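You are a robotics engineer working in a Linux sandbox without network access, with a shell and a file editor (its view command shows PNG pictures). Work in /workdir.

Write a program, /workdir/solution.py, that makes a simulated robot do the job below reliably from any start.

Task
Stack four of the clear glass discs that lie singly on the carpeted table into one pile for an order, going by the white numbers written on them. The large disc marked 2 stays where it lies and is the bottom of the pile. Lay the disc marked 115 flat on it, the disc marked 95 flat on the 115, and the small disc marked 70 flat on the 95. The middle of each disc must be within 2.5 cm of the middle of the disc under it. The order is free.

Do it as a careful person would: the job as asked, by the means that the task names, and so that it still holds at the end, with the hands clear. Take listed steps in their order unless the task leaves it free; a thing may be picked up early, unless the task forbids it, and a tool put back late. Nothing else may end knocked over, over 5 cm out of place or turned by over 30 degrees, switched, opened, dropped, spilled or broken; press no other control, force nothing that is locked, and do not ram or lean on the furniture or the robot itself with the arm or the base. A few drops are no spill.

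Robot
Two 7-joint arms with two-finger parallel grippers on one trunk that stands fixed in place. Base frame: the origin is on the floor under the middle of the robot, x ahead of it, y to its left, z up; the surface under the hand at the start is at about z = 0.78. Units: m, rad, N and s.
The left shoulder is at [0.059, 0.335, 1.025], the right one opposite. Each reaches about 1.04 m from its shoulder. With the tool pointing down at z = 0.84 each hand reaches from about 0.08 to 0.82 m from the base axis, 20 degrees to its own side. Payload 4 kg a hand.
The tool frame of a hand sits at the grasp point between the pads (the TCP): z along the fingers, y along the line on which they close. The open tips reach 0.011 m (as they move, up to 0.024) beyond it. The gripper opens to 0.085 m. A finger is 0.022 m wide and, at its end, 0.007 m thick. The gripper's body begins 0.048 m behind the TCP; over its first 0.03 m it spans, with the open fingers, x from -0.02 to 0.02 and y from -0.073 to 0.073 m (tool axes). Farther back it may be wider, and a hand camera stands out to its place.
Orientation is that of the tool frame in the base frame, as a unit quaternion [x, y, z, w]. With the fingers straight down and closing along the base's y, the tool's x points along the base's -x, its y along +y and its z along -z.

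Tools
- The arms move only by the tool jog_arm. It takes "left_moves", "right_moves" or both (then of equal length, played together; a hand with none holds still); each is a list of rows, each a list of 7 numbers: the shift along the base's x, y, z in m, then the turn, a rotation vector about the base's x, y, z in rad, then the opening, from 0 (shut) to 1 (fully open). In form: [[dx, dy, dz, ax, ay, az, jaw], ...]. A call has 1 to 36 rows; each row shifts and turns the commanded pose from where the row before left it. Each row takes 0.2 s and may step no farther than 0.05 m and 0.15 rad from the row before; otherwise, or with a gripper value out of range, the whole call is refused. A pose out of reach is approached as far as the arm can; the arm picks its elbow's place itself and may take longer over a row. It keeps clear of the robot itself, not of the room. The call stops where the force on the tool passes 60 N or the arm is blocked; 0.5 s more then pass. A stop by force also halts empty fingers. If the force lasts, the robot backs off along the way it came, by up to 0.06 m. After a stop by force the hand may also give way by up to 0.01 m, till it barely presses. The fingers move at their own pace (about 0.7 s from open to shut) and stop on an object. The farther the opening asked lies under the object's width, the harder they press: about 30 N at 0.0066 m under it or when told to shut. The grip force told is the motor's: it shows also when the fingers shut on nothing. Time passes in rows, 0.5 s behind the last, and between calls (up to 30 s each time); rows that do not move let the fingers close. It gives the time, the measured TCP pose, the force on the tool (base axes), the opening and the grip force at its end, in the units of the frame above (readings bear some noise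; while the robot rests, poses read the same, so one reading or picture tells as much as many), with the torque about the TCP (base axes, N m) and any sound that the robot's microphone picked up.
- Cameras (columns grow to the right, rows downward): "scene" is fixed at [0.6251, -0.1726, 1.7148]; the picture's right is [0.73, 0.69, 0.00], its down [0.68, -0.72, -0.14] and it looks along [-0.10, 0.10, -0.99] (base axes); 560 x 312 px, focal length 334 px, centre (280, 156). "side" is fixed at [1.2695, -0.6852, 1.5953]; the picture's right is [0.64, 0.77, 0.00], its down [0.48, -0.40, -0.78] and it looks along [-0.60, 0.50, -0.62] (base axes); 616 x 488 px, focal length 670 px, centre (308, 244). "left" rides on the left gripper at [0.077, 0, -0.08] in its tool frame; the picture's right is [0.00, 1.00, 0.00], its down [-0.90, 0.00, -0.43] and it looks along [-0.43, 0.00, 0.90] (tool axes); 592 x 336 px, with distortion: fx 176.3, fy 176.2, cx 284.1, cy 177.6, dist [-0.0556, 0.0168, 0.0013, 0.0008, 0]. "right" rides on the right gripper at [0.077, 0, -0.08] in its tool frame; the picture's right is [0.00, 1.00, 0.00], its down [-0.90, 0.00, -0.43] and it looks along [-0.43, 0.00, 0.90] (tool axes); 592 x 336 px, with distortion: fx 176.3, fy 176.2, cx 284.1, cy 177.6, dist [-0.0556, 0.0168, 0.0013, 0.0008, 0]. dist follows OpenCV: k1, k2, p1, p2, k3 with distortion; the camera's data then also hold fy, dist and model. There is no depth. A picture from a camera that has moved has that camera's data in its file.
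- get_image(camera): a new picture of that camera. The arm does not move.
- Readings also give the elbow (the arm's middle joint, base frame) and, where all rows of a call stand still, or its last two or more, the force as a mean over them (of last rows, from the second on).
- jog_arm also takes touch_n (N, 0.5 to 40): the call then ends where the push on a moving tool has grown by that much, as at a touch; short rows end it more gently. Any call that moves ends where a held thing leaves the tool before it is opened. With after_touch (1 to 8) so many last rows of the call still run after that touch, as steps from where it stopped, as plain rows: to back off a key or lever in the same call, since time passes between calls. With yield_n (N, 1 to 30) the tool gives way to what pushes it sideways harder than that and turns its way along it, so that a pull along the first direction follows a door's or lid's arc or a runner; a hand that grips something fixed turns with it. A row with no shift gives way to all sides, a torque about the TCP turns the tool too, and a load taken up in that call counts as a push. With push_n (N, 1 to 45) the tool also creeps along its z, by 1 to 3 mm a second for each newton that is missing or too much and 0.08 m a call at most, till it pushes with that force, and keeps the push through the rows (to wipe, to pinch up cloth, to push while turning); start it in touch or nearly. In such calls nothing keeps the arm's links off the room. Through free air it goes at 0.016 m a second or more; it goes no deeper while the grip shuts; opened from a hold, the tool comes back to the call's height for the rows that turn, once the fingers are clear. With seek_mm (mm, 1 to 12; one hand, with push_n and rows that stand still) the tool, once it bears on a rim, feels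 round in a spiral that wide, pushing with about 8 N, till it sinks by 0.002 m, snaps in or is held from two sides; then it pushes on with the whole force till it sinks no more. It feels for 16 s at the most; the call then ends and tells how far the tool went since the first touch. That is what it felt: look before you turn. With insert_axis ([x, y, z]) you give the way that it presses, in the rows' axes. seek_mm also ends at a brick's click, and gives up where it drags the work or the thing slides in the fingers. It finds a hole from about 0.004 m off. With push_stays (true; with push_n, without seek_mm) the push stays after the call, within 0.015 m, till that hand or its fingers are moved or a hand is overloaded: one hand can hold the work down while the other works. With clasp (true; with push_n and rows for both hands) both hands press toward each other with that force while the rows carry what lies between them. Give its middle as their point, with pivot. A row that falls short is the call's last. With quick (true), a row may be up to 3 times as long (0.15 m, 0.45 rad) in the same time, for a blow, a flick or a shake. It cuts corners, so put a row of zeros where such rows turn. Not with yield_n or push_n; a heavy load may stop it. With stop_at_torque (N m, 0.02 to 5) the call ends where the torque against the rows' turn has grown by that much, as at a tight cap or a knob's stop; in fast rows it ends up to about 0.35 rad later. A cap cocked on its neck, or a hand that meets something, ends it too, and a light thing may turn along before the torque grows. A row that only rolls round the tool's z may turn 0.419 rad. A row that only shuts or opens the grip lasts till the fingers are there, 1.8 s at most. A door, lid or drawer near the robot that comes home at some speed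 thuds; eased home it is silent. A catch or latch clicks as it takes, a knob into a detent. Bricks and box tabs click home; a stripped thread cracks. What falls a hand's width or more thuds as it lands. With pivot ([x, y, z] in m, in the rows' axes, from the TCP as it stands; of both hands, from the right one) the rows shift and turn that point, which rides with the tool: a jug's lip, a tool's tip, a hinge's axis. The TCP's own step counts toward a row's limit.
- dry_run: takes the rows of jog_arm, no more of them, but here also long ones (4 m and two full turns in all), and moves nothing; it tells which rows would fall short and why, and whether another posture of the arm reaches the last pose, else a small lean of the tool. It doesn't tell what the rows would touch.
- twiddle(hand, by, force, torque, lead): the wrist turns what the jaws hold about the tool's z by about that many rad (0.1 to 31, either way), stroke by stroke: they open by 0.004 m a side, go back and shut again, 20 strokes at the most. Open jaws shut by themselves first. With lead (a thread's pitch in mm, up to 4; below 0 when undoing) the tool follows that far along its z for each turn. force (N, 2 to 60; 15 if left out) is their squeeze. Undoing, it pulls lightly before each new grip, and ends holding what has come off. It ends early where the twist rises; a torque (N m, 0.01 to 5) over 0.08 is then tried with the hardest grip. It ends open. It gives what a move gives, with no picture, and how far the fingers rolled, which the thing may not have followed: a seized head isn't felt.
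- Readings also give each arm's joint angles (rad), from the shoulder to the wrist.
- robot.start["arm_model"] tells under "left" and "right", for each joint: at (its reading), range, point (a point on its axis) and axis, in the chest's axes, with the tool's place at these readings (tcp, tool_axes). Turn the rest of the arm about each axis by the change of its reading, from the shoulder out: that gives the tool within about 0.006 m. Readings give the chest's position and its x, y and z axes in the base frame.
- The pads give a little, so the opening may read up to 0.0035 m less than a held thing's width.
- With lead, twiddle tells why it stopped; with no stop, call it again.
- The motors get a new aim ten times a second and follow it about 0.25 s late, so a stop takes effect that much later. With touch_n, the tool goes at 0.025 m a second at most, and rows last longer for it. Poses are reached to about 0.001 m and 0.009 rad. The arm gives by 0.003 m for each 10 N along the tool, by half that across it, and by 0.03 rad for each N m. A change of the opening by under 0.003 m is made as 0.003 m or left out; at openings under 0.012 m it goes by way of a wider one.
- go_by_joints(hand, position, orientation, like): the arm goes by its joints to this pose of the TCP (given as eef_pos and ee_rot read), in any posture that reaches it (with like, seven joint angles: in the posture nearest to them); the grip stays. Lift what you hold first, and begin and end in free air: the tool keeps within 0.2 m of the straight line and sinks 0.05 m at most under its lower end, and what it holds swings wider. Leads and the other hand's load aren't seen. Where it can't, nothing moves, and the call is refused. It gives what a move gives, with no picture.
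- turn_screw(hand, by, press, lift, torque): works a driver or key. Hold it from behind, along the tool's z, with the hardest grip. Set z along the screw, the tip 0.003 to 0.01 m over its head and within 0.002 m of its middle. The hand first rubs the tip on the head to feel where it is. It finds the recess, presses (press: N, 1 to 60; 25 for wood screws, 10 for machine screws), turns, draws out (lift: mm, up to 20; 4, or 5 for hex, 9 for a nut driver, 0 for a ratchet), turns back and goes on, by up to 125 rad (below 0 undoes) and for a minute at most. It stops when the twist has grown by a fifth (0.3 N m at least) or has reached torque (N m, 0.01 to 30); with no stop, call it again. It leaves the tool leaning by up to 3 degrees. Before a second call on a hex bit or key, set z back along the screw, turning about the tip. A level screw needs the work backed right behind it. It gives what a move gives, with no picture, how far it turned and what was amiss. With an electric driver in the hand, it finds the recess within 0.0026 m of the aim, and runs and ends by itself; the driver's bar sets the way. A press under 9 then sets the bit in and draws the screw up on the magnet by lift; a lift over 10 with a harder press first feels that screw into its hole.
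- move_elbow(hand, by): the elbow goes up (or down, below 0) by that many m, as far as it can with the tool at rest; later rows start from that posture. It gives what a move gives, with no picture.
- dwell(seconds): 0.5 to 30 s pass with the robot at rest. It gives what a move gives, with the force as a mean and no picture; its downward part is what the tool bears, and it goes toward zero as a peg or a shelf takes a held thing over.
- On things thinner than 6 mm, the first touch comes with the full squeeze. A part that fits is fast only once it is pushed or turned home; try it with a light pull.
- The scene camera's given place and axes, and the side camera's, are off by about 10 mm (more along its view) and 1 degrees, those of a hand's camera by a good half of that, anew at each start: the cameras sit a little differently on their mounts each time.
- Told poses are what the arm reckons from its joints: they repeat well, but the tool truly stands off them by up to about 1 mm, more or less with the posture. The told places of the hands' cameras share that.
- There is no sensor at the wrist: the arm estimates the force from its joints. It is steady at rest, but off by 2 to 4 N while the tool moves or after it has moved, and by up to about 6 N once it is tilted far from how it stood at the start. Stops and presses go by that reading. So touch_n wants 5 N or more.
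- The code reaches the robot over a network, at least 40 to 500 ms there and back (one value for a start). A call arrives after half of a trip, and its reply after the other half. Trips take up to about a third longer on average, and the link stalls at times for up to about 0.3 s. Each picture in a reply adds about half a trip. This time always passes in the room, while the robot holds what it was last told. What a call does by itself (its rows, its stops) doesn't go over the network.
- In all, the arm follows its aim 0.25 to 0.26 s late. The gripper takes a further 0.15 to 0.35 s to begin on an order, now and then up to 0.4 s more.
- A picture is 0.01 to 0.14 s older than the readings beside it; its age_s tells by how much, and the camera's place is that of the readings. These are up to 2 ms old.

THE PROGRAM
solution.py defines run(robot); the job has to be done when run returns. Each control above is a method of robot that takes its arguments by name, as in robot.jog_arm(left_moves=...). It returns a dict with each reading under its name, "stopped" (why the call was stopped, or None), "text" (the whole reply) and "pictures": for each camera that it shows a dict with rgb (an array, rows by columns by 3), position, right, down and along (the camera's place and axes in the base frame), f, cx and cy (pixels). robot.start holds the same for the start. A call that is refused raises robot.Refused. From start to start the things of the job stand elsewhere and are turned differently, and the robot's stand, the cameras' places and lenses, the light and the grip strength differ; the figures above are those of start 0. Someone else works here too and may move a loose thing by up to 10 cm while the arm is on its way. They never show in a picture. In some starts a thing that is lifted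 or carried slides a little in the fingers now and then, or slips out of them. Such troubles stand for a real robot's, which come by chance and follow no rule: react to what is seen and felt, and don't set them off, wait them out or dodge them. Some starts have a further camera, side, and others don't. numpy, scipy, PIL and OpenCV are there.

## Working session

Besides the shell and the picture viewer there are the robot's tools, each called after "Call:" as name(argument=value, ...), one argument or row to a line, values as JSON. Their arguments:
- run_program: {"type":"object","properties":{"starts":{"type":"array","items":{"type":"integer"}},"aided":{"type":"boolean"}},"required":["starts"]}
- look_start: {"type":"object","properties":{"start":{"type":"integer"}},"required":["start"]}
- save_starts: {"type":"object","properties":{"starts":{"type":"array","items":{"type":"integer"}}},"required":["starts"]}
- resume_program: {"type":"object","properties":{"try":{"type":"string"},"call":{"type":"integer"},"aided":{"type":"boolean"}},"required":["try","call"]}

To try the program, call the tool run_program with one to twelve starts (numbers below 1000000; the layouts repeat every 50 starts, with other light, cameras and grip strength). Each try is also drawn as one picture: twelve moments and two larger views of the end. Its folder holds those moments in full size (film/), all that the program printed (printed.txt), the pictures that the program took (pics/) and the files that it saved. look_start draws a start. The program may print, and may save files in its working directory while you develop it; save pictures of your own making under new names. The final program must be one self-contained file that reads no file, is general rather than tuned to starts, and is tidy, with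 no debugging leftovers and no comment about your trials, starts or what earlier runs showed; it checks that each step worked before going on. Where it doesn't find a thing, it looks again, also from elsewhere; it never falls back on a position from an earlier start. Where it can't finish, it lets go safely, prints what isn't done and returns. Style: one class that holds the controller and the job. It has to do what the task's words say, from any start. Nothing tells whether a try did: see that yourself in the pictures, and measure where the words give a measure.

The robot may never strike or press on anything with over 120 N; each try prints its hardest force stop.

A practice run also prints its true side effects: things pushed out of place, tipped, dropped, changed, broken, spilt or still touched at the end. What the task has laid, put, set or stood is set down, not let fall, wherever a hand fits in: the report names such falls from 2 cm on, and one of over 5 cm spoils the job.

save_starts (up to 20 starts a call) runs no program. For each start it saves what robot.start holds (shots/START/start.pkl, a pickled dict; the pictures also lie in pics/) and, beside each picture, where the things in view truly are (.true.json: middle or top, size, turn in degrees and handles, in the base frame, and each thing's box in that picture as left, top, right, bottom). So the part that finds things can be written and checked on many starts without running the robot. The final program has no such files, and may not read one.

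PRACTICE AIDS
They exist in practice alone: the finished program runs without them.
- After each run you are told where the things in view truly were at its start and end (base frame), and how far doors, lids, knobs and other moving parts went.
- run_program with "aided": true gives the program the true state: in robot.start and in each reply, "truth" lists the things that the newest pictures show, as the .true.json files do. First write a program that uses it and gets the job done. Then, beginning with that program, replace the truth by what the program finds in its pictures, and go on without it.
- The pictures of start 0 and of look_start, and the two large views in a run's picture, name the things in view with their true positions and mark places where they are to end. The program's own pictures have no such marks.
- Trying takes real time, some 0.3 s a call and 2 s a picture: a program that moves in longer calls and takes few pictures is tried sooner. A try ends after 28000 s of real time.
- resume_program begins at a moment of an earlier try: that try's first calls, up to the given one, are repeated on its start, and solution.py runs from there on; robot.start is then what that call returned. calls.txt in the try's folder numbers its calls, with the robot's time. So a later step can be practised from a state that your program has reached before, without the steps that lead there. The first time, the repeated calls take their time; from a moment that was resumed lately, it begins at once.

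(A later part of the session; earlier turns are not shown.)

```bash
cd /workdir && sed -n 400,800p solution.py
```

```text
                lines, seen = self.sample(view, "lines", band)
                seen = seen.reshape(sectors, -1).all(1)
                peaks = offsets[lines.reshape(sectors, 6, -1).mean(1).argmax(1)]
                origin = self.camera(view)[0]
                origins += [origin] * seen.sum()
                rays += list((rim[:3] + middles * (radius + peaks)[:, None] - origin)[seen])
                in_view |= seen
            if len(rays) < 20:
                return guess, 0.0, 0.0
            sightings = np.array(origins), np.array(rays)
            rim = least_squares(misfit, rim, loss="cauchy", x_scale=0.001, args=sightings).x
        return rim[:3], np.mean(np.abs(off_rim(rim, *sightings)) < 0.0008), in_view.mean()

    def find_rims(self, views, name, low, high, count):
        """Rims of this disc's size, at any height it may lie at, the most convincing first."""
        radius = RADIUS[name] - 0.0006
        levels = range(PILE.index(name) + 1) if name in self.at else [0]
        rims = [self.fit_rim(views, radius, guess) for level in levels
                for guess in self.rim_guesses(views, radius, low, high,
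                                              TABLE + (level + 0.66) * THICKNESS, count)]
        return sorted(rims, key=lambda rim: (0.3 - rim[1]) * np.sqrt(rim[2]))

    @staticmethod
    def draw_glyphs(name):
        """The number as written, 2 pixels to the mm, turned in steps of 5 degrees."""
        glyphs = []
        for angle in np.radians(np.arange(0, 360, 5)):
            turn = np.array([[np.sin(angle), np.cos(angle)], [np.cos(angle), -np.sin(angle)]])
            strokes = [np.int32((np.array(line) @ turn * 2 + 48) * 16) for line in STROKES[name]]
            ink = np.zeros((97, 97), np.uint8)
            cv2.polylines(ink, strokes, False, 255, 4, cv2.LINE_AA, shift=4)
            glyphs.append(cv2.GaussianBlur(np.float32(ink), (0, 0), 1.5)
                          - cv2.GaussianBlur(np.float32(ink), (0, 0), 8))
        return glyphs

    def read_number(self, view, middle):
        """The number written about this middle, or None if none can be made out."""
        face = self.grid(middle - 0.027, middle + 0.0272, middle[2] + THICKNESS / 3, 0.0005)
        image = self.sample(view, "gray", face)[0]
        image = cv2.GaussianBlur(image, (0, 0), 1) - cv2.GaussianBlur(image, (0, 0), 8)
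        score = {name: max(cv2.matchTemplate(image, glyph, cv2.TM_CCOEFF_NORMED).max()
                           for glyph in glyphs) for name, glyphs in self.glyphs.items()}
        best = max(score, key=score.get)
        return best if score[best] > 0.4 else None

    def sweep(self, shift=0.0):
        """Views of the whole working area."""
        spots = [(0.5, 0.2), (0.78, 0.2), (0.78, 0.05), (0.5, 0.05),
                 (0.5, -0.1), (0.78, -0.1), (0.78, -0.3), (0.5, -0.3)]
        return [self.look(np.array([x + shift, y * (1 + 2 * shift)])) for x, y in spots]

    def survey(self):
        """Turn the hands to face each other, calibrate their cameras and find all discs."""
        self.set_jaws(SIDE, SHUT)
        self.rise()
        views = []
        for turn, hand in itertools.product((np.pi, np.pi / 2, 0), SIDE):
            self.swing(hand, np.array([0.62, SIDE[hand] * 0.22, TABLE + 0.16]),
                       self.facing(hand, -SIDE[hand] * turn))
            views.append(self.photo(hand))
        for shift in (0.0, 0.07, -0.07):
            views += self.sweep(shift)
            if self.calibrate(views):
                break
        else:
            raise RuntimeError("the cameras could not be calibrated on the carpet")
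        self.table_edge = self.find_table_edge(views)
        for name in reversed(PILE):
            self.search(name, views)

    def search(self, name, views=None):
        """Search the whole area for a disc, with new views if the given ones don't show it."""
        for shift in (0.0, 0.07, -0.07):
            views = views or self.sweep(shift)
            for middle, on_rim, _ in self.find_rims(views, name, *AREA, 4)[:3]:
                if on_rim > 0.4 and self.inspect(name, middle[:2]):
                    return
            views = None
        raise RuntimeError(f"disc {name} was not found")

    def is_disc(self, name, view, middle, on_rim, in_view):
        """Whether a rim is this disc's: by its number or, once known, by place or clarity."""
        if on_rim < 0.5 or in_view < 0.6:
            return False
        if name in self.at:
            in_place = np.linalg.norm(middle[:2] - self.at[name]) < 0.006
            crossed = self.clearance(name, middle[:2]) < RADIUS[name]
            if in_place or (in_view > 0.9 and on_rim > (0.66 if crossed else 0.8)):
                return True
        return self.read_number(view, middle) == name

    def inspect(self, name, spot, view=None):
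        """Look for a disc near a spot, from several places if need be, and note where it lies."""
        near = spot - 0.12, spot + 0.12
        for aside in ((0, 0), (0.04, 0), (-0.04, 0), (0, 0.08), (0, -0.08), (0.1, 0), (-0.1, 0)):
            view = view or self.look(spot + aside)
            middle, on_rim, in_view = self.find_rims([view], name, *near, 2)[0]
            if on_rim > 0.6 and np.linalg.norm(middle[:2] - spot) > 0.025:
                view = self.look(middle[:2])
                middle, on_rim, in_view = self.find_rims([view], name, *near, 2)[0]
            if self.is_disc(name, view, middle, on_rim, in_view):
                self.at[name] = middle[:2]
                return view
            view = None
        return None

    def refresh(self):
        """Look at every disc anew: the loose ones, the pile, and last the one that is next."""
        count = self.stacked()
        view = before = None
        for name in PILE[:count:-1] + PILE[:count + 1]:
            shared = view if before and self.apart(name, before) < 0.03 else None
            view, before = self.inspect(name, self.at[name], shared), name
            if view is None:
                self.search(name)

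    # ------------------------------------------------------------------ planning

    @staticmethod
    def heading(start, end):
        """The level direction from one spot on the table to another."""
        return np.append(end - start, 0) / (np.linalg.norm(end - start) + 1e-9)

    def apart(self, name, other):
        return np.linalg.norm(self.at[name] - self.at[other])

    def stacked(self):
        """How many discs, from the bottom up, lie as they should."""
        count = 1
        while count < len(PILE) and self.apart(PILE[count], PILE[count - 1]) < CENTRED:
            count += 1
        return count

    def clearance(self, name, points):
        """Distance from points to the nearest disc other than this one."""
        return np.min([np.linalg.norm(points - self.at[other], axis=-1) - RADIUS[other]
                       for other in PILE if other != name], axis=0)

    def grips(self, name):
        """Ways to take a disc, as the hands' open poses from the point of the table under it."""
        radius = RADIUS[name]
        for turn in np.radians([0, 10, -10, 20, -20]):
            if 2 * radius < WIDE - 0.01:
                for hand in SIDE:
                    rotation = self.facing(hand, turn)
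                    yield WIDE, {hand: (-self.fingertip(rotation, WIDE), rotation)}
            else:
                poses = {}
                for hand in SIDE:
                    rotation = self.facing(hand, turn, CLASP_LEAN)
                    out = self.clasp_span(name) / 2 + CLASP_GAP
                    offset = self.facing(hand, turn).apply([out, 0, 0])
                    poses[hand] = offset - self.fingertip(rotation, NARROW)[2] * UP, rotation
                yield NARROW, poses

    def clasp_span(self, name):
        """Distance between both TCPs when all four fingers touch the rim."""
        edge = FINGER_WIDTH / 2 + self.finger_corners(NARROW)[0, 2] * CLASP_LEAN
        return 2 * (np.sqrt(RADIUS[name] ** 2 - (NARROW / 2) ** 2) + edge)

    def arm_slack(self, poses, spots):
        """How much reach and wrist turn the arms have to spare for a grip at these spots."""
        points = np.insert(spots, 2, TABLE, axis=-1)
        slack = []
        for hand, (offset, rotation) in poses.items():
            span, twist = self.arm_span(hand, points + offset, rotation)
            slack += [FULL_REACH - span, 0.1 * (np.where(twist < 5, twist, 0) - 0.35)]
        return np.min(slack, axis=0)

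    def drop_spot(self, poses):
        """The middle of the pile's top disc, or the nearest spot within reach of this grip."""
        spots = self.at[PILE[self.stacked() - 1]] - np.outer(np.arange(0, 0.04, 0.004), (1, 0))
        within = self.arm_slack(poses, spots) > 0
        return spots[within][0] if within.any() else None

    def grip_slack(self, name, grip, spots):
        """The room to spare, in m, for taking the disc with a grip at these spots."""
        opening, poses = grip
        if self.drop_spot(poses) is None:
            return np.full(len(spots), -1.0)
        slack = [self.arm_slack(poses, spots) - 0.01, self.clearance(name, spots) - RADIUS[name]]
        for offset, rotation in poses.values():
            for corner in offset + rotation.apply(self.finger_corners(opening)):
                slack.append(self.clearance(name, spots + corner[:2]) - 0.005)
                slack.append(spots[:, 0] + corner[0] - self.table_edge)
        return np.min(slack, axis=0)

    def can_slide(self, name, starts, ends):
        """Whether straight slides keep clear of the other discs, or lead away from them."""
        starts, ends = np.broadcast_arrays(starts, ends)
        length = np.linalg.norm(ends - starts, axis=-1)
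        first = self.clearance(name, starts)
        clear = np.ones(length.shape, bool)
        for share in np.linspace(0.05, 1, 20):
            needed = np.minimum(RADIUS[name] + 0.012, first + 0.5 * share * length)
            clear &= self.clearance(name, starts + share * (ends - starts)) >= needed
        return clear

    def plan_slide(self, name):
        """Where to slide a disc next on its way to a spot at which it can be taken."""
        here = self.at[name]
        low = (self.table_edge + 0.035, self.at[PILE[0]][1] - 0.3)
        field = self.grid(low, self.at[PILE[0]] + 0.3, 0, 0.005)[..., :2]
        spots, stops = field.reshape(-1, 2), field[::5, ::5].reshape(-1, 2)
        slack = np.max([self.grip_slack(name, grip, spots) for grip in self.grips(name)], axis=0)
        to_pile = np.linalg.norm(spots - self.at[PILE[0]], axis=1)
        overhang = np.maximum(self.table_edge + RADIUS[name] - spots[:, 0], 0)
        cost = 0.5 * to_pile + 3 * overhang - 6 * np.minimum(slack, AMPLE_SLACK)
        spots, cost = spots[slack > 0.003], cost[slack > 0.003]
        direct = np.where(self.can_slide(name, here, spots),
                          cost + np.linalg.norm(spots - here, axis=1), np.inf)
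        if np.isfinite(direct).any():
            return spots[direct.argmin()]
        best = np.argsort(cost)[::len(cost) // 150 + 1]
        nodes = np.vstack([spots[best], stops, here])
        legs = np.linalg.norm(nodes[:, None] - nodes, axis=-1) + 0.1
        way, previous = dijkstra(legs * self.can_slide(name, nodes[:, None], nodes),
                                 indices=len(nodes) - 1, return_predecessors=True)
        total = way[:len(best)] + cost[best]
        if not np.isfinite(total).any():
            raise RuntimeError(f"disc {name} can't be brought to where the hands can take it")
        node = total.argmin()
        while previous[node] != len(nodes) - 1:
            node = previous[node]
        return nodes[node]

    # ------------------------------------------------------------------ handling

    def slide(self, name, goal):
        """Press lightly on a disc with the fingertips and draw it toward the goal.

        One that lies partly on another is pressed on that side and followed down in short legs.
        """
        here = self.at[name]
        length = min(np.linalg.norm(goal - here), 0.16)
        ahead = self.heading(here, goal)
        nearest = min((other for other in PILE if other != name),
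                      key=lambda other: self.apart(name, other) - RADIUS[other])
        if self.clearance(name, here) < RADIUS[name]:
            side, leg = self.heading(here, self.at[nearest]), 0.005
            above = 0.006 + PILE.index(name) * THICKNESS
        else:
            side, leg, above = ahead, 0.02, 0.006
        start = np.append(here, TABLE + THICKNESS) + 0.4 * RADIUS[name] * side
        ends = [start, start + length * ahead]
        hand = "left" if ends[0][1] + ends[1][1] > 0 else "right"
        rotation = self.lean_to_reach(hand, ends, 0.025 * UP, self.facing(hand)) * self.facing(hand)
        if (self.come_down({hand: (start - self.fingertip(rotation, SHUT), rotation)}, above)
                and self.feel_down([hand], 0.0005)):
            count = int(np.ceil(length / leg))
            sunk = -0.001
            for _ in range(count):
                height = self.position(hand)[2]
                if not self.shift({hand: ahead * length / count + sunk * UP}, step=0.005):
                    break
                sunk = self.position(hand)[2] - height
                self.at[name] = self.at[name] + ahead[:2] * length / count
        self.shift({hand: 0.015 * UP}, step=0.005)
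        self.rise()

    def middle(self, hands):
        return np.mean([self.position(hand)[:2] for hand in hands], axis=0)

    def clasp_line(self):
        """Distance between both TCPs, and the level direction from the right one to the left."""
        line = (self.position("left") - self.position("right")) * (1, 1, 0)
        return np.linalg.norm(line), line / np.linalg.norm(line)

    def spread(self, by, rise=0.0):
        across = self.clasp_line()[1]
        self.shift({hand: SIDE[hand] * by * across + rise * UP for hand in SIDE}, step=0.002)

    def clasp(self, name):
        """Bring both hands to the rim and press them on it."""
        def squeeze():
            return (self.force("left") - self.force("right")) @ self.clasp_line()[1] / 2

        unloaded = squeeze()
        self.spread((self.clasp_span(name) - 0.008 - self.clasp_line()[0]) / 2)
        for _ in range(5):
            if squeeze() - unloaded > CLASP_FORCE or not self.holds(name, list(SIDE)):
                break
            self.spread(-0.001)

    def holds(self, name, hands):
        if len(hands) == 2:
            return -0.005 < self.clasp_line()[0] - self.clasp_span(name) < 0.003
        return abs(self.reading[f"{hands[0]}_opening"] - 2 * RADIUS[name]) < 0.004

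    def let_go(self, hands):
        if len(hands) == 2:
            self.spread(0.013, rise=0.006)
        else:
            self.set_jaws(hands, WIDE)
        self.shift({hand: 0.015 * UP for hand in hands}, step=0.005)
        self.rise()
        self.opening.update({hand: SHUT for hand in hands})

    def carry(self, name, grip):
        """Take a disc from the carpet and lay it on the pile."""
        opening, poses = grip
        hands = list(poses)
        self.opening.update({hand: opening for hand in hands})
        spot = np.append(self.at[name], TABLE)
        beside = (self.come_down({hand: (spot + offset, rotation)
                                  for hand, (offset, rotation) in poses.items()}, 0.008)
                  and self.feel_down(hands, -0.005)
                  and all(self.tip_height(hand) < THICKNESS / 2 for hand in hands))
        if not beside:
            self.rise()
            self.opening.update({hand: SHUT for hand in hands})
            return
        if len(hands) == 2:
            self.shift({hand: 0.0015 * UP for hand in hands})
            self.clasp(name)
        else:
            swing_out = (self.finger_corners(2 * RADIUS[name]) - self.finger_corners(opening))[0, 2]
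            self.shift({hands[0]: (swing_out + 0.001) * UP})
            self.set_jaws(hands, 2 * RADIUS[name] - 0.007)
        try:
            self.bring_over(name, hands, self.drop_spot(poses))
        finally:
            if self.holds(name, hands):
                self.feel_down(hands, -0.005)
                self.shift({hand: 0.001 * UP for hand in hands})
            else:
                print(f"Disc {name} is not held; looking for it again.")
            self.let_go(hands)

    def bring_over(self, name, hands, drop):
        """Lift the disc, keep it level and bring it to just above the pile while it stays held."""
        base = {hand: self.position(hand)[2] + PILE.index(name) * THICKNESS for hand in hands}
        legs = int(np.linalg.norm(drop - self.at[name]) / 0.05) + 1
        start = self.middle(hands)
        route = [(start + (drop - start) * leg / legs, CARRY_CLEARANCE) for leg in range(legs + 1)]
        for spot, clearance in route[:1] + route + [(drop, 0.005)]:
            shifts = {hand: np.append(spot - self.middle(hands),
                                      base[hand] + clearance - self.position(hand)[2])
                      for hand in hands}
            if not self.holds(name, hands) or not self.shift(shifts, step=0.006):
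                break
        self.at[name] = self.middle(hands)

    # ------------------------------------------------------------------ the job

    def act(self):
        """Do the one thing that the discs, as just seen, call for."""
        count = self.stacked()
        name, under = PILE[count], PILE[count - 1]
        for later, piled in itertools.product(PILE[:count:-1], PILE[:count]):
            if self.apart(later, piled) < RADIUS[later] + RADIUS[piled]:
                return self.slide(later, self.plan_slide(later))
        if self.apart(name, under) < RADIUS[under] - 0.005:
            return self.slide(name, self.at[under])
        grips = list(self.grips(name))
        slack = [self.grip_slack(name, grip, self.at[name][None])[0] for grip in grips]
        if max(slack) > 0:
            return self.carry(name, grips[np.minimum(slack, AMPLE_SLACK).argmax()])
        return self.slide(name, self.plan_slide(name))

    def build_pile(self):
        self.survey()
        for _ in range(MAX_ACTIONS):
            self.act()
            self.refresh()
            if self.stacked() == len(PILE):
                return
        raise RuntimeError("the discs did not end up where they were put")

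    def run(self):
        try:
            self.build_pile()
            for under, name in zip(PILE, PILE[1:]):
                print(f"Disc {name} lies on {under}, {1000 * self.apart(name, under):.0f} mm off.")
        except (RuntimeError, self.robot.Refused) as trouble:
            open_steps = PILE[self.stacked():] if len(self.at) == len(PILE) else PILE[1:]
            print(f"Not finished: {trouble}.")
            print("Not stacked:", ", ".join(open_steps) or "none, but the last check failed")
        self.rise()
        self.move({hand: self.parked(hand) for hand in SIDE})


def run(robot):
    DiscStacker(robot).run()
```

Call:
run_program(
  starts=[40,41,42,43,44,45,46,47,48,49],
  aided=false,
)

```text
start 40: the program ran to its end; ended at 439 s after 275 calls; force stops 0; side effects: none; picture: runs/025_start40/film.png
truly, at the start (base frame, m): raw glass disc middle [0.631, -0.233, 0.782], turned 27.0 degrees; raw glass disc middle [0.58, 0.0, 0.782], turned -90.0 degrees; seamed glass disc middle [0.717, 0.161, 0.782], turned -18.0 degrees; seamed glass disc middle [0.845, -0.038, 0.782], turned 35.0 degrees
truly, at the end (base frame, m): raw glass disc middle [0.58, 0.001, 0.787], turned 35.0 degrees; raw glass disc middle [0.58, 0.0, 0.782], turned -90.0 degrees; seamed glass disc middle [0.578, 0.0, 0.792], turned -21.0 degrees; seamed glass disc middle [0.578, -0.002, 0.797], turned 35.0 degrees; curled sandpaper middle [0.871, -0.432, 0.801], its own corners [[0.908, -0.457, 0.83], [0.833, -0.41, 0.83], [0.842, -0.394, 0.81], [0.917, -0.44, 0.809]], 36% lying open; crumpled tissue middle [0.784, -0.6, 0.796], its own corners [[0.755, -0.575, 0.78], [0.761, -0.629, 0.792], [0.806, -0.62, 0.78], [0.81, -0.59, 0.79]],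 26% lying open
Disc 115 lies on 2, 1 mm off.
Disc 95 lies on 115, 2 mm off.
Disc 70 lies on 95, 2 mm off.

start 41: the program ran to its end; ended at 350 s after 213 calls; force stops 0; side effects: none; picture: runs/025_start41/film.png
truly, at the start (base frame, m): raw glass disc middle [0.625, -0.203, 0.782], turned 136.0 degrees; raw glass disc middle [0.521, 0.042, 0.782], turned 157.0 degrees; seamed glass disc middle [0.529, 0.194, 0.782], turned 179.0 degrees; seamed glass disc middle [0.728, 0.026, 0.782], turned 149.0 degrees; curled sandpaper middle [0.821, -0.382, 0.801], its own corners [[0.858, -0.407, 0.83], [0.783, -0.36, 0.83], [0.792, -0.344, 0.81], [0.867, -0.39, 0.809]], 36% lying open
truly, at the end (base frame, m): raw glass disc middle [0.52, 0.042, 0.787], turned 137.0 degrees; raw glass disc middle [0.521, 0.042, 0.782], turned 157.0 degrees; seamed glass disc middle [0.52, 0.043, 0.792], turned 178.0 degrees; seamed glass disc middle [0.52, 0.043, 0.797], turned 149.0 degrees; curled sandpaper middle [0.821, -0.382, 0.801], its own corners [[0.858, -0.407, 0.83], [0.783, -0.36, 0.83], [0.792, -0.344, 0.81], [0.867, -0.39, 0.809]], 36% lying open; crumpled tissue middle [0.734, -0.55, 0.796], its own corners [[0.705, -0.525, 0.78], [0.711, -0.579, 0.792], [0.756, -0.57, 0.78], [0.76, -0.54, 0.79]], 26% lying open; raw glass disc middle [0.87, 0.514, 0.792], turned -10.0 degrees; raw glass disc middle [0.87, 0.517, 0.787], turned -50.0 degrees; raw glass disc middle [0.87, 0.52, 0.782], turned -90.0 degrees
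Disc 115 lies on 2, 1 mm off.
Disc 95 lies on 115, 1 mm off.
Disc 70 lies on 95, 1 mm off.

start 42: the program ran to its end; ended at 408 s after 255 calls; force stops 0; side effects: none; picture: runs/025_start42/film.png
truly, at the start (base frame, m): raw glass disc middle [0.602, -0.335, 0.782], turned 145.0 degrees; raw glass disc middle [0.568, -0.05, 0.782], turned 12.0 degrees; seamed glass disc middle [0.557, 0.117, 0.782], turned -67.0 degrees; seamed glass disc middle [0.816, -0.117, 0.782], turned 108.0 degrees
truly, at the end (base frame, m): raw glass disc middle [0.567, -0.05, 0.787], turned 148.0 degrees; raw glass disc middle [0.568, -0.05, 0.782], turned 12.0 degrees; seamed glass disc middle [0.565, -0.05, 0.792], turned -67.0 degrees; seamed glass disc middle [0.565, -0.05, 0.797], turned 108.0 degrees; curled sandpaper middle [0.871, -0.482, 0.801], its own corners [[0.908, -0.507, 0.83], [0.833, -0.46, 0.83], [0.842, -0.444, 0.81], [0.917, -0.49, 0.809]], 36% lying open
Disc 115 lies on 2, 1 mm off.
Disc 95 lies on 115, 2 mm off.
Disc 70 lies on 95, 0 mm off.

start 43: the program ran to its end; ended at 369 s after 283 calls; force stops 0; side effects: none; picture: runs/025_start43/film.png
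truly, at the start (base frame, m): raw glass disc middle [0.678, -0.251, 0.782], turned -98.0 degrees; raw glass disc middle [0.632, 0.066, 0.782], turned 103.0 degrees; seamed glass disc middle [0.693, 0.226, 0.782], turned -61.0 degrees; seamed glass disc middle [0.841, -0.031, 0.782], turned -166.0 degrees
truly, at the end (base frame, m): raw glass disc middle [0.63, 0.066, 0.787], turned -96.0 degrees; raw glass disc middle [0.632, 0.066, 0.782], turned 103.0 degrees; seamed glass disc middle [0.628, 0.065, 0.792], turned -62.0 degrees; seamed glass disc middle [0.628, 0.064, 0.797], turned -167.0 degrees; crumpled tissue middle [0.834, -0.55, 0.796], its own corners [[0.805, -0.525, 0.78], [0.811, -0.579, 0.792], [0.856, -0.57, 0.78], [0.86, -0.54, 0.79]], 26% lying open; curled sandpaper middle [0.921, -0.382, 0.801], its own corners [[0.958, -0.407, 0.83], [0.883, -0.36, 0.83], [0.892, -0.344, 0.81], [0.968, -0.39, 0.809]], 36% lying open
Disc 115 lies on 2, 2 mm off.
Disc 95 lies on 115, 2 mm off.
Disc 70 lies on 95, 1 mm off.

start 44: the program ran to its end; ended at 359 s after 249 calls; force stops 0; side effects: none; picture: runs/025_start44/film.png
truly, at the start (base frame, m): raw glass disc middle [0.613, -0.206, 0.782], turned -107.0 degrees; raw glass disc middle [0.58, 0.05, 0.782], turned -90.0 degrees; seamed glass disc middle [0.653, 0.201, 0.782], turned 150.0 degrees; seamed glass disc middle [0.846, 0.017, 0.782], turned 115.0 degrees
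truly, at the end (base frame, m): raw glass disc middle [0.579, 0.051, 0.787], turned -106.0 degrees; raw glass disc middle [0.58, 0.05, 0.782], turned -90.0 degrees; seamed glass disc middle [0.579, 0.052, 0.792], turned 150.0 degrees; seamed glass disc middle [0.58, 0.052, 0.797], turned 116.0 degrees; curled sandpaper middle [0.871, -0.382, 0.801], its own corners [[0.908, -0.407, 0.83], [0.833, -0.36, 0.83], [0.842, -0.344, 0.81], [0.917, -0.39, 0.809]], 36% lying open; crumpled tissue middle [0.784, -0.55, 0.796], its own corners [[0.755, -0.525, 0.78], [0.761, -0.579, 0.792], [0.806, -0.57, 0.78], [0.81, -0.54, 0.79]], 26% lying open
Disc 115 lies on 2, 2 mm off.
Disc 95 lies on 115, 0 mm off.
Disc 70 lies on 95, 1 mm off.

start 45: the program ran to its end; ended at 306 s after 244 calls; force stops 0; side effects: none; picture: runs/025_start45/film.png
truly, at the start (base frame, m): raw glass disc middle [0.637, -0.245, 0.782], turned 100.0 degrees; raw glass disc middle [0.53, 0.05, 0.782], turned -90.0 degrees; seamed glass disc middle [0.49, 0.204, 0.782], turned -90.0 degrees; seamed glass disc middle [0.745, 0.034, 0.782], turned 140.0 degrees; curled sandpaper middle [0.821, -0.382, 0.801], its own corners [[0.858, -0.407, 0.83], [0.783, -0.36, 0.83], [0.792, -0.344, 0.81], [0.867, -0.39, 0.809]], 36% lying open
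truly, at the end (base frame, m): raw glass disc middle [0.529, 0.05, 0.787], turned 102.0 degrees; raw glass disc middle [0.53, 0.05, 0.782], turned -90.0 degrees; seamed glass disc middle [0.528, 0.049, 0.792], turned -90.0 degrees; seamed glass disc middle [0.528, 0.05, 0.797], turned 140.0 degrees; curled sandpaper middle [0.821, -0.382, 0.801], its own corners [[0.858, -0.407, 0.83], [0.783, -0.36, 0.83], [0.792, -0.344, 0.81], [0.867, -0.39, 0.809]], 36% lying open; crumpled tissue middle [0.734, -0.55, 0.796], its own corners [[0.705, -0.525, 0.78], [0.711, -0.579, 0.792], [0.756, -0.57, 0.78], [0.76, -0.54, 0.79]], 26% lying open; raw glass disc middle [0.87, 0.514, 0.792], turned -10.0 degrees; raw glass disc middle [0.87, 0.517, 0.787], turned -50.0 degrees; raw glass disc middle [0.87, 0.52, 0.782], turned -90.0 degrees
Disc 115 lies on 2, 1 mm off.
Disc 95 lies on 115, 1 mm off.
Disc 70 lies on 95, 1 mm off.

start 46: the program ran to its end; ended at 356 s after 276 calls; force stops 0; side effects: none; picture: runs/025_start46/film.png
truly, at the start (base frame, m): raw glass disc middle [0.61, -0.296, 0.782], turned 175.0 degrees; raw glass disc middle [0.58, -0.05, 0.782], turned -90.0 degrees; seamed glass disc middle [0.722, 0.127, 0.782], turned 78.0 degrees; seamed glass disc middle [0.844, -0.084, 0.782], turned 7.0 degrees
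truly, at the end (base frame, m): raw glass disc middle [0.579, -0.049, 0.787], turned 177.0 degrees; raw glass disc middle [0.58, -0.05, 0.782], turned -90.0 degrees; seamed glass disc middle [0.579, -0.049, 0.792], turned 77.0 degrees; seamed glass disc middle [0.58, -0.049, 0.797], turned 7.0 degrees; curled sandpaper middle [0.871, -0.482, 0.801], its own corners [[0.908, -0.507, 0.83], [0.833, -0.46, 0.83], [0.842, -0.444, 0.81], [0.917, -0.49, 0.809]], 36% lying open; raw glass disc middle [0.92, 0.414, 0.792], turned -10.0 degrees; raw glass disc middle [0.92, 0.417, 0.787], turned -50.0 degrees; raw glass disc middle [0.92, 0.42, 0.782], turned -90.0 degrees
Disc 115 lies on 2, 1 mm off.
Disc 95 lies on 115, 1 mm off.
Disc 70 lies on 95, 1 mm off.

start 47: the program ran to its end; ended at 335 s after 241 calls; force stops 0; side effects: none; picture: runs/025_start47/film.png
truly, at the start (base frame, m): raw glass disc middle [0.616, -0.239, 0.782], turned -136.0 degrees; raw glass disc middle [0.53, 0.0, 0.782], turned -90.0 degrees; seamed glass disc middle [0.485, 0.154, 0.782], turned 176.0 degrees; seamed glass disc middle [0.721, -0.021, 0.782], turned -157.0 degrees; curled sandpaper middle [0.821, -0.432, 0.801], its own corners [[0.858, -0.457, 0.83], [0.783, -0.41, 0.83], [0.792, -0.394, 0.81], [0.867, -0.44, 0.809]], 36% lying open
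truly, at the end (base frame, m): raw glass disc middle [0.529, 0.001, 0.787], turned -135.0 degrees; raw glass disc middle [0.53, 0.0, 0.782], turned -90.0 degrees; seamed glass disc middle [0.529, 0.0, 0.792], turned 176.0 degrees; seamed glass disc middle [0.529, 0.0, 0.797], turned -155.0 degrees; curled sandpaper middle [0.821, -0.432, 0.801], its own corners [[0.858, -0.457, 0.83], [0.783, -0.41, 0.83], [0.792, -0.394, 0.81], [0.867, -0.44, 0.809]], 36% lying open; crumpled tissue middle [0.734, -0.6, 0.796], its own corners [[0.705, -0.575, 0.78], [0.711, -0.629, 0.792], [0.756, -0.62, 0.78], [0.76, -0.59, 0.79]], 26% lying open; raw glass disc middle [0.87, 0.464, 0.792], turned -10.0 degrees; raw glass disc middle [0.87, 0.467, 0.787], turned -50.0 degrees; raw glass disc middle [0.87, 0.47, 0.782], turned -90.0 degrees
Disc 115 lies on 2, 1 mm off.
Disc 95 lies on 115, 1 mm off.
Disc 70 lies on 95, 0 mm off.

start 48: the program ran to its end; ended at 465 s after 318 calls; force stops 0; side effects: none; picture: runs/025_start48/film.png
truly, at the start (base frame, m): raw glass disc middle [0.777, -0.278, 0.782], turned 1.0 degrees; raw glass disc middle [0.63, 0.0, 0.782], turned -90.0 degrees; seamed glass disc middle [0.726, 0.152, 0.782], turned -163.0 degrees; seamed glass disc middle [0.843, -0.042, 0.782], turned 159.0 degrees; curled sandpaper middle [0.921, -0.432, 0.801], its own corners [[0.958, -0.457, 0.83], [0.883, -0.41, 0.83], [0.892, -0.394, 0.81], [0.967, -0.44, 0.809]], 36% lying open
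truly, at the end (base frame, m): raw glass disc middle [0.63, 0.001, 0.787], turned 4.0 degrees; raw glass disc middle [0.63, 0.0, 0.782], turned -90.0 degrees; seamed glass disc middle [0.629, 0.001, 0.792], turned -163.0 degrees; seamed glass disc middle [0.628, 0.001, 0.797], turned 159.0 degrees; curled sandpaper middle [0.921, -0.432, 0.801], its own corners [[0.958, -0.457, 0.83], [0.883, -0.41, 0.83], [0.892, -0.394, 0.81], [0.967, -0.44, 0.809]], 36% lying open
Disc 115 lies on 2, 1 mm off.
Disc 95 lies on 115, 1 mm off.
Disc 70 lies on 95, 1 mm off.

start 49: the program ran to its end; ended at 409 s after 313 calls; force stops 0; side effects: none; picture: runs/025_start49/film.png
truly, at the start (base frame, m): raw glass disc middle [0.658, -0.215, 0.782], turned 21.0 degrees; raw glass disc middle [0.63, 0.0, 0.782], turned -90.0 degrees; seamed glass disc middle [0.733, 0.163, 0.782], turned 37.0 degrees; seamed glass disc middle [0.914, -0.022, 0.782], turned -74.0 degrees; curled sandpaper middle [0.921, -0.432, 0.801], its own corners [[0.958, -0.457, 0.83], [0.883, -0.41, 0.83], [0.892, -0.394, 0.81], [0.967, -0.44, 0.809]], 36% lying open
truly, at the end (base frame, m): raw glass disc middle [0.628, 0.002, 0.787], turned 21.0 degrees; raw glass disc middle [0.63, 0.0, 0.782], turned -90.0 degrees; seamed glass disc middle [0.627, 0.003, 0.792], turned 36.0 degrees; seamed glass disc middle [0.627, 0.004, 0.797], turned -74.0 degrees; curled sandpaper middle [0.921, -0.432, 0.801], its own corners [[0.958, -0.457, 0.83], [0.883, -0.41, 0.83], [0.892, -0.394, 0.81], [0.967, -0.44, 0.809]], 36% lying open
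Disc 115 lies on 2, 3 mm off.
Disc 95 lies on 115, 2 mm off.
Disc 70 lies on 95, 1 mm off.
```

```bash
cd /workdir && cmp final.py solution.py && echo same; for s in 40 41 42 43 44 45 46 47 48 49; do echo "== $s"; cat runs/025_start$s/printed.txt; grep -i -E "left the tool|stopped|thud|blocked|refus" runs/025_start$s/calls.txt | head; done; ls runs/025_start40; head -5 runs/025_start40/calls.txt
```

```text
same
== 40
Disc 115 lies on 2, 1 mm off.
Disc 95 lies on 115, 2 mm off.
Disc 70 lies on 95, 2 mm off.
== 41
Disc 115 lies on 2, 1 mm off.
Disc 95 lies on 115, 1 mm off.
Disc 70 lies on 95, 1 mm off.
== 42
Disc 115 lies on 2, 1 mm off.
Disc 95 lies on 115, 2 mm off.
Disc 70 lies on 95, 0 mm off.
== 43
Disc 115 lies on 2, 2 mm off.
Disc 95 lies on 115, 2 mm off.
Disc 70 lies on 95, 1 mm off.
== 44
Disc 115 lies on 2, 2 mm off.
Disc 95 lies on 115, 0 mm off.
Disc 70 lies on 95, 1 mm off.
== 45
Disc 115 lies on 2, 1 mm off.
Disc 95 lies on 115, 1 mm off.
Disc 70 lies on 95, 1 mm off.
== 46
Disc 115 lies on 2, 1 mm off.
Disc 95 lies on 115, 1 mm off.
Disc 70 lies on 95, 1 mm off.
== 47
Disc 115 lies on 2, 1 mm off.
Disc 95 lies on 115, 1 mm off.
Disc 70 lies on 95, 0 mm off.
== 48
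Disc 115 lies on 2, 1 mm off.
Disc 95 lies on 115, 1 mm off.
Disc 70 lies on 95, 1 mm off.
== 49
Disc 115 lies on 2, 3 mm off.
Disc 95 lies on 115, 2 mm off.
Disc 70 lies on 95, 1 mm off.
calls.txt
film
film.png
pics
printed.txt
solution.py
1 2.6 s jog_arm
2 6.6 s go_by_joints
3 8.0 s dwell
4 8.3 s get_image
5 13.2 s go_by_joints
```

View /workdir/runs/025_start49/film.png

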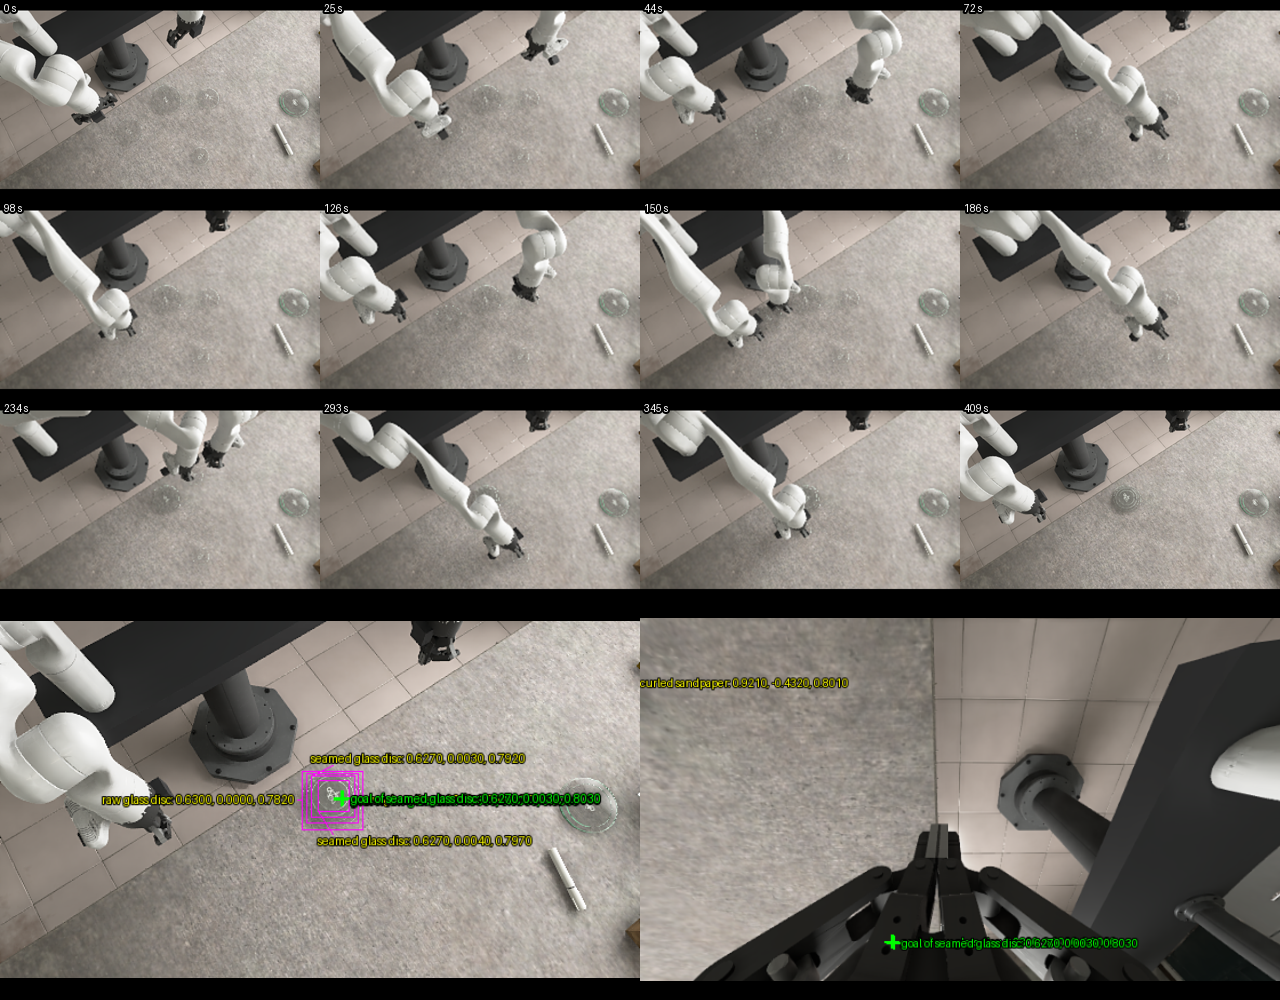

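View /workdir/runs/025_start40/film.png

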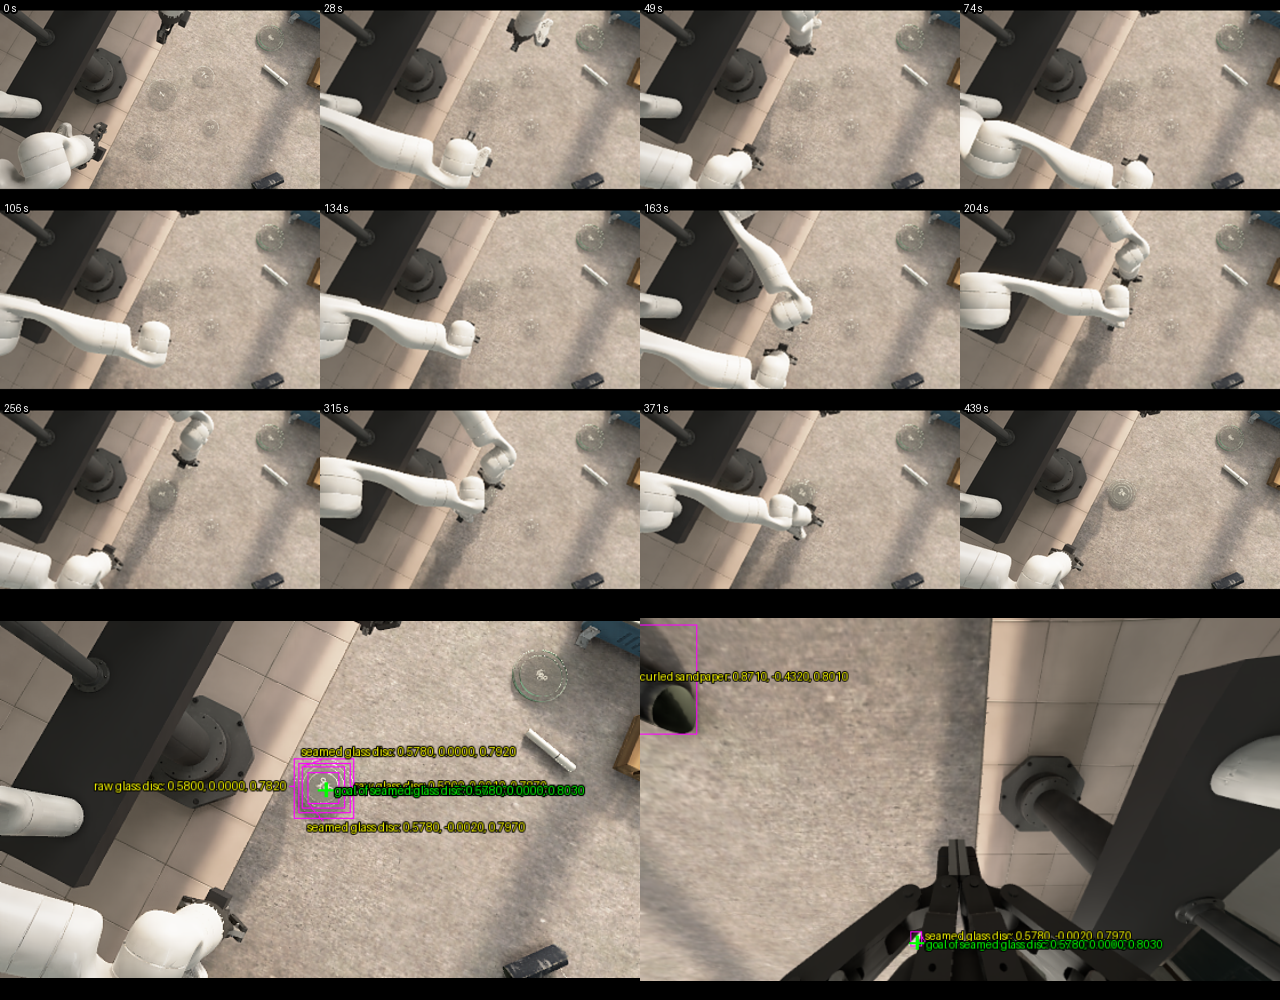

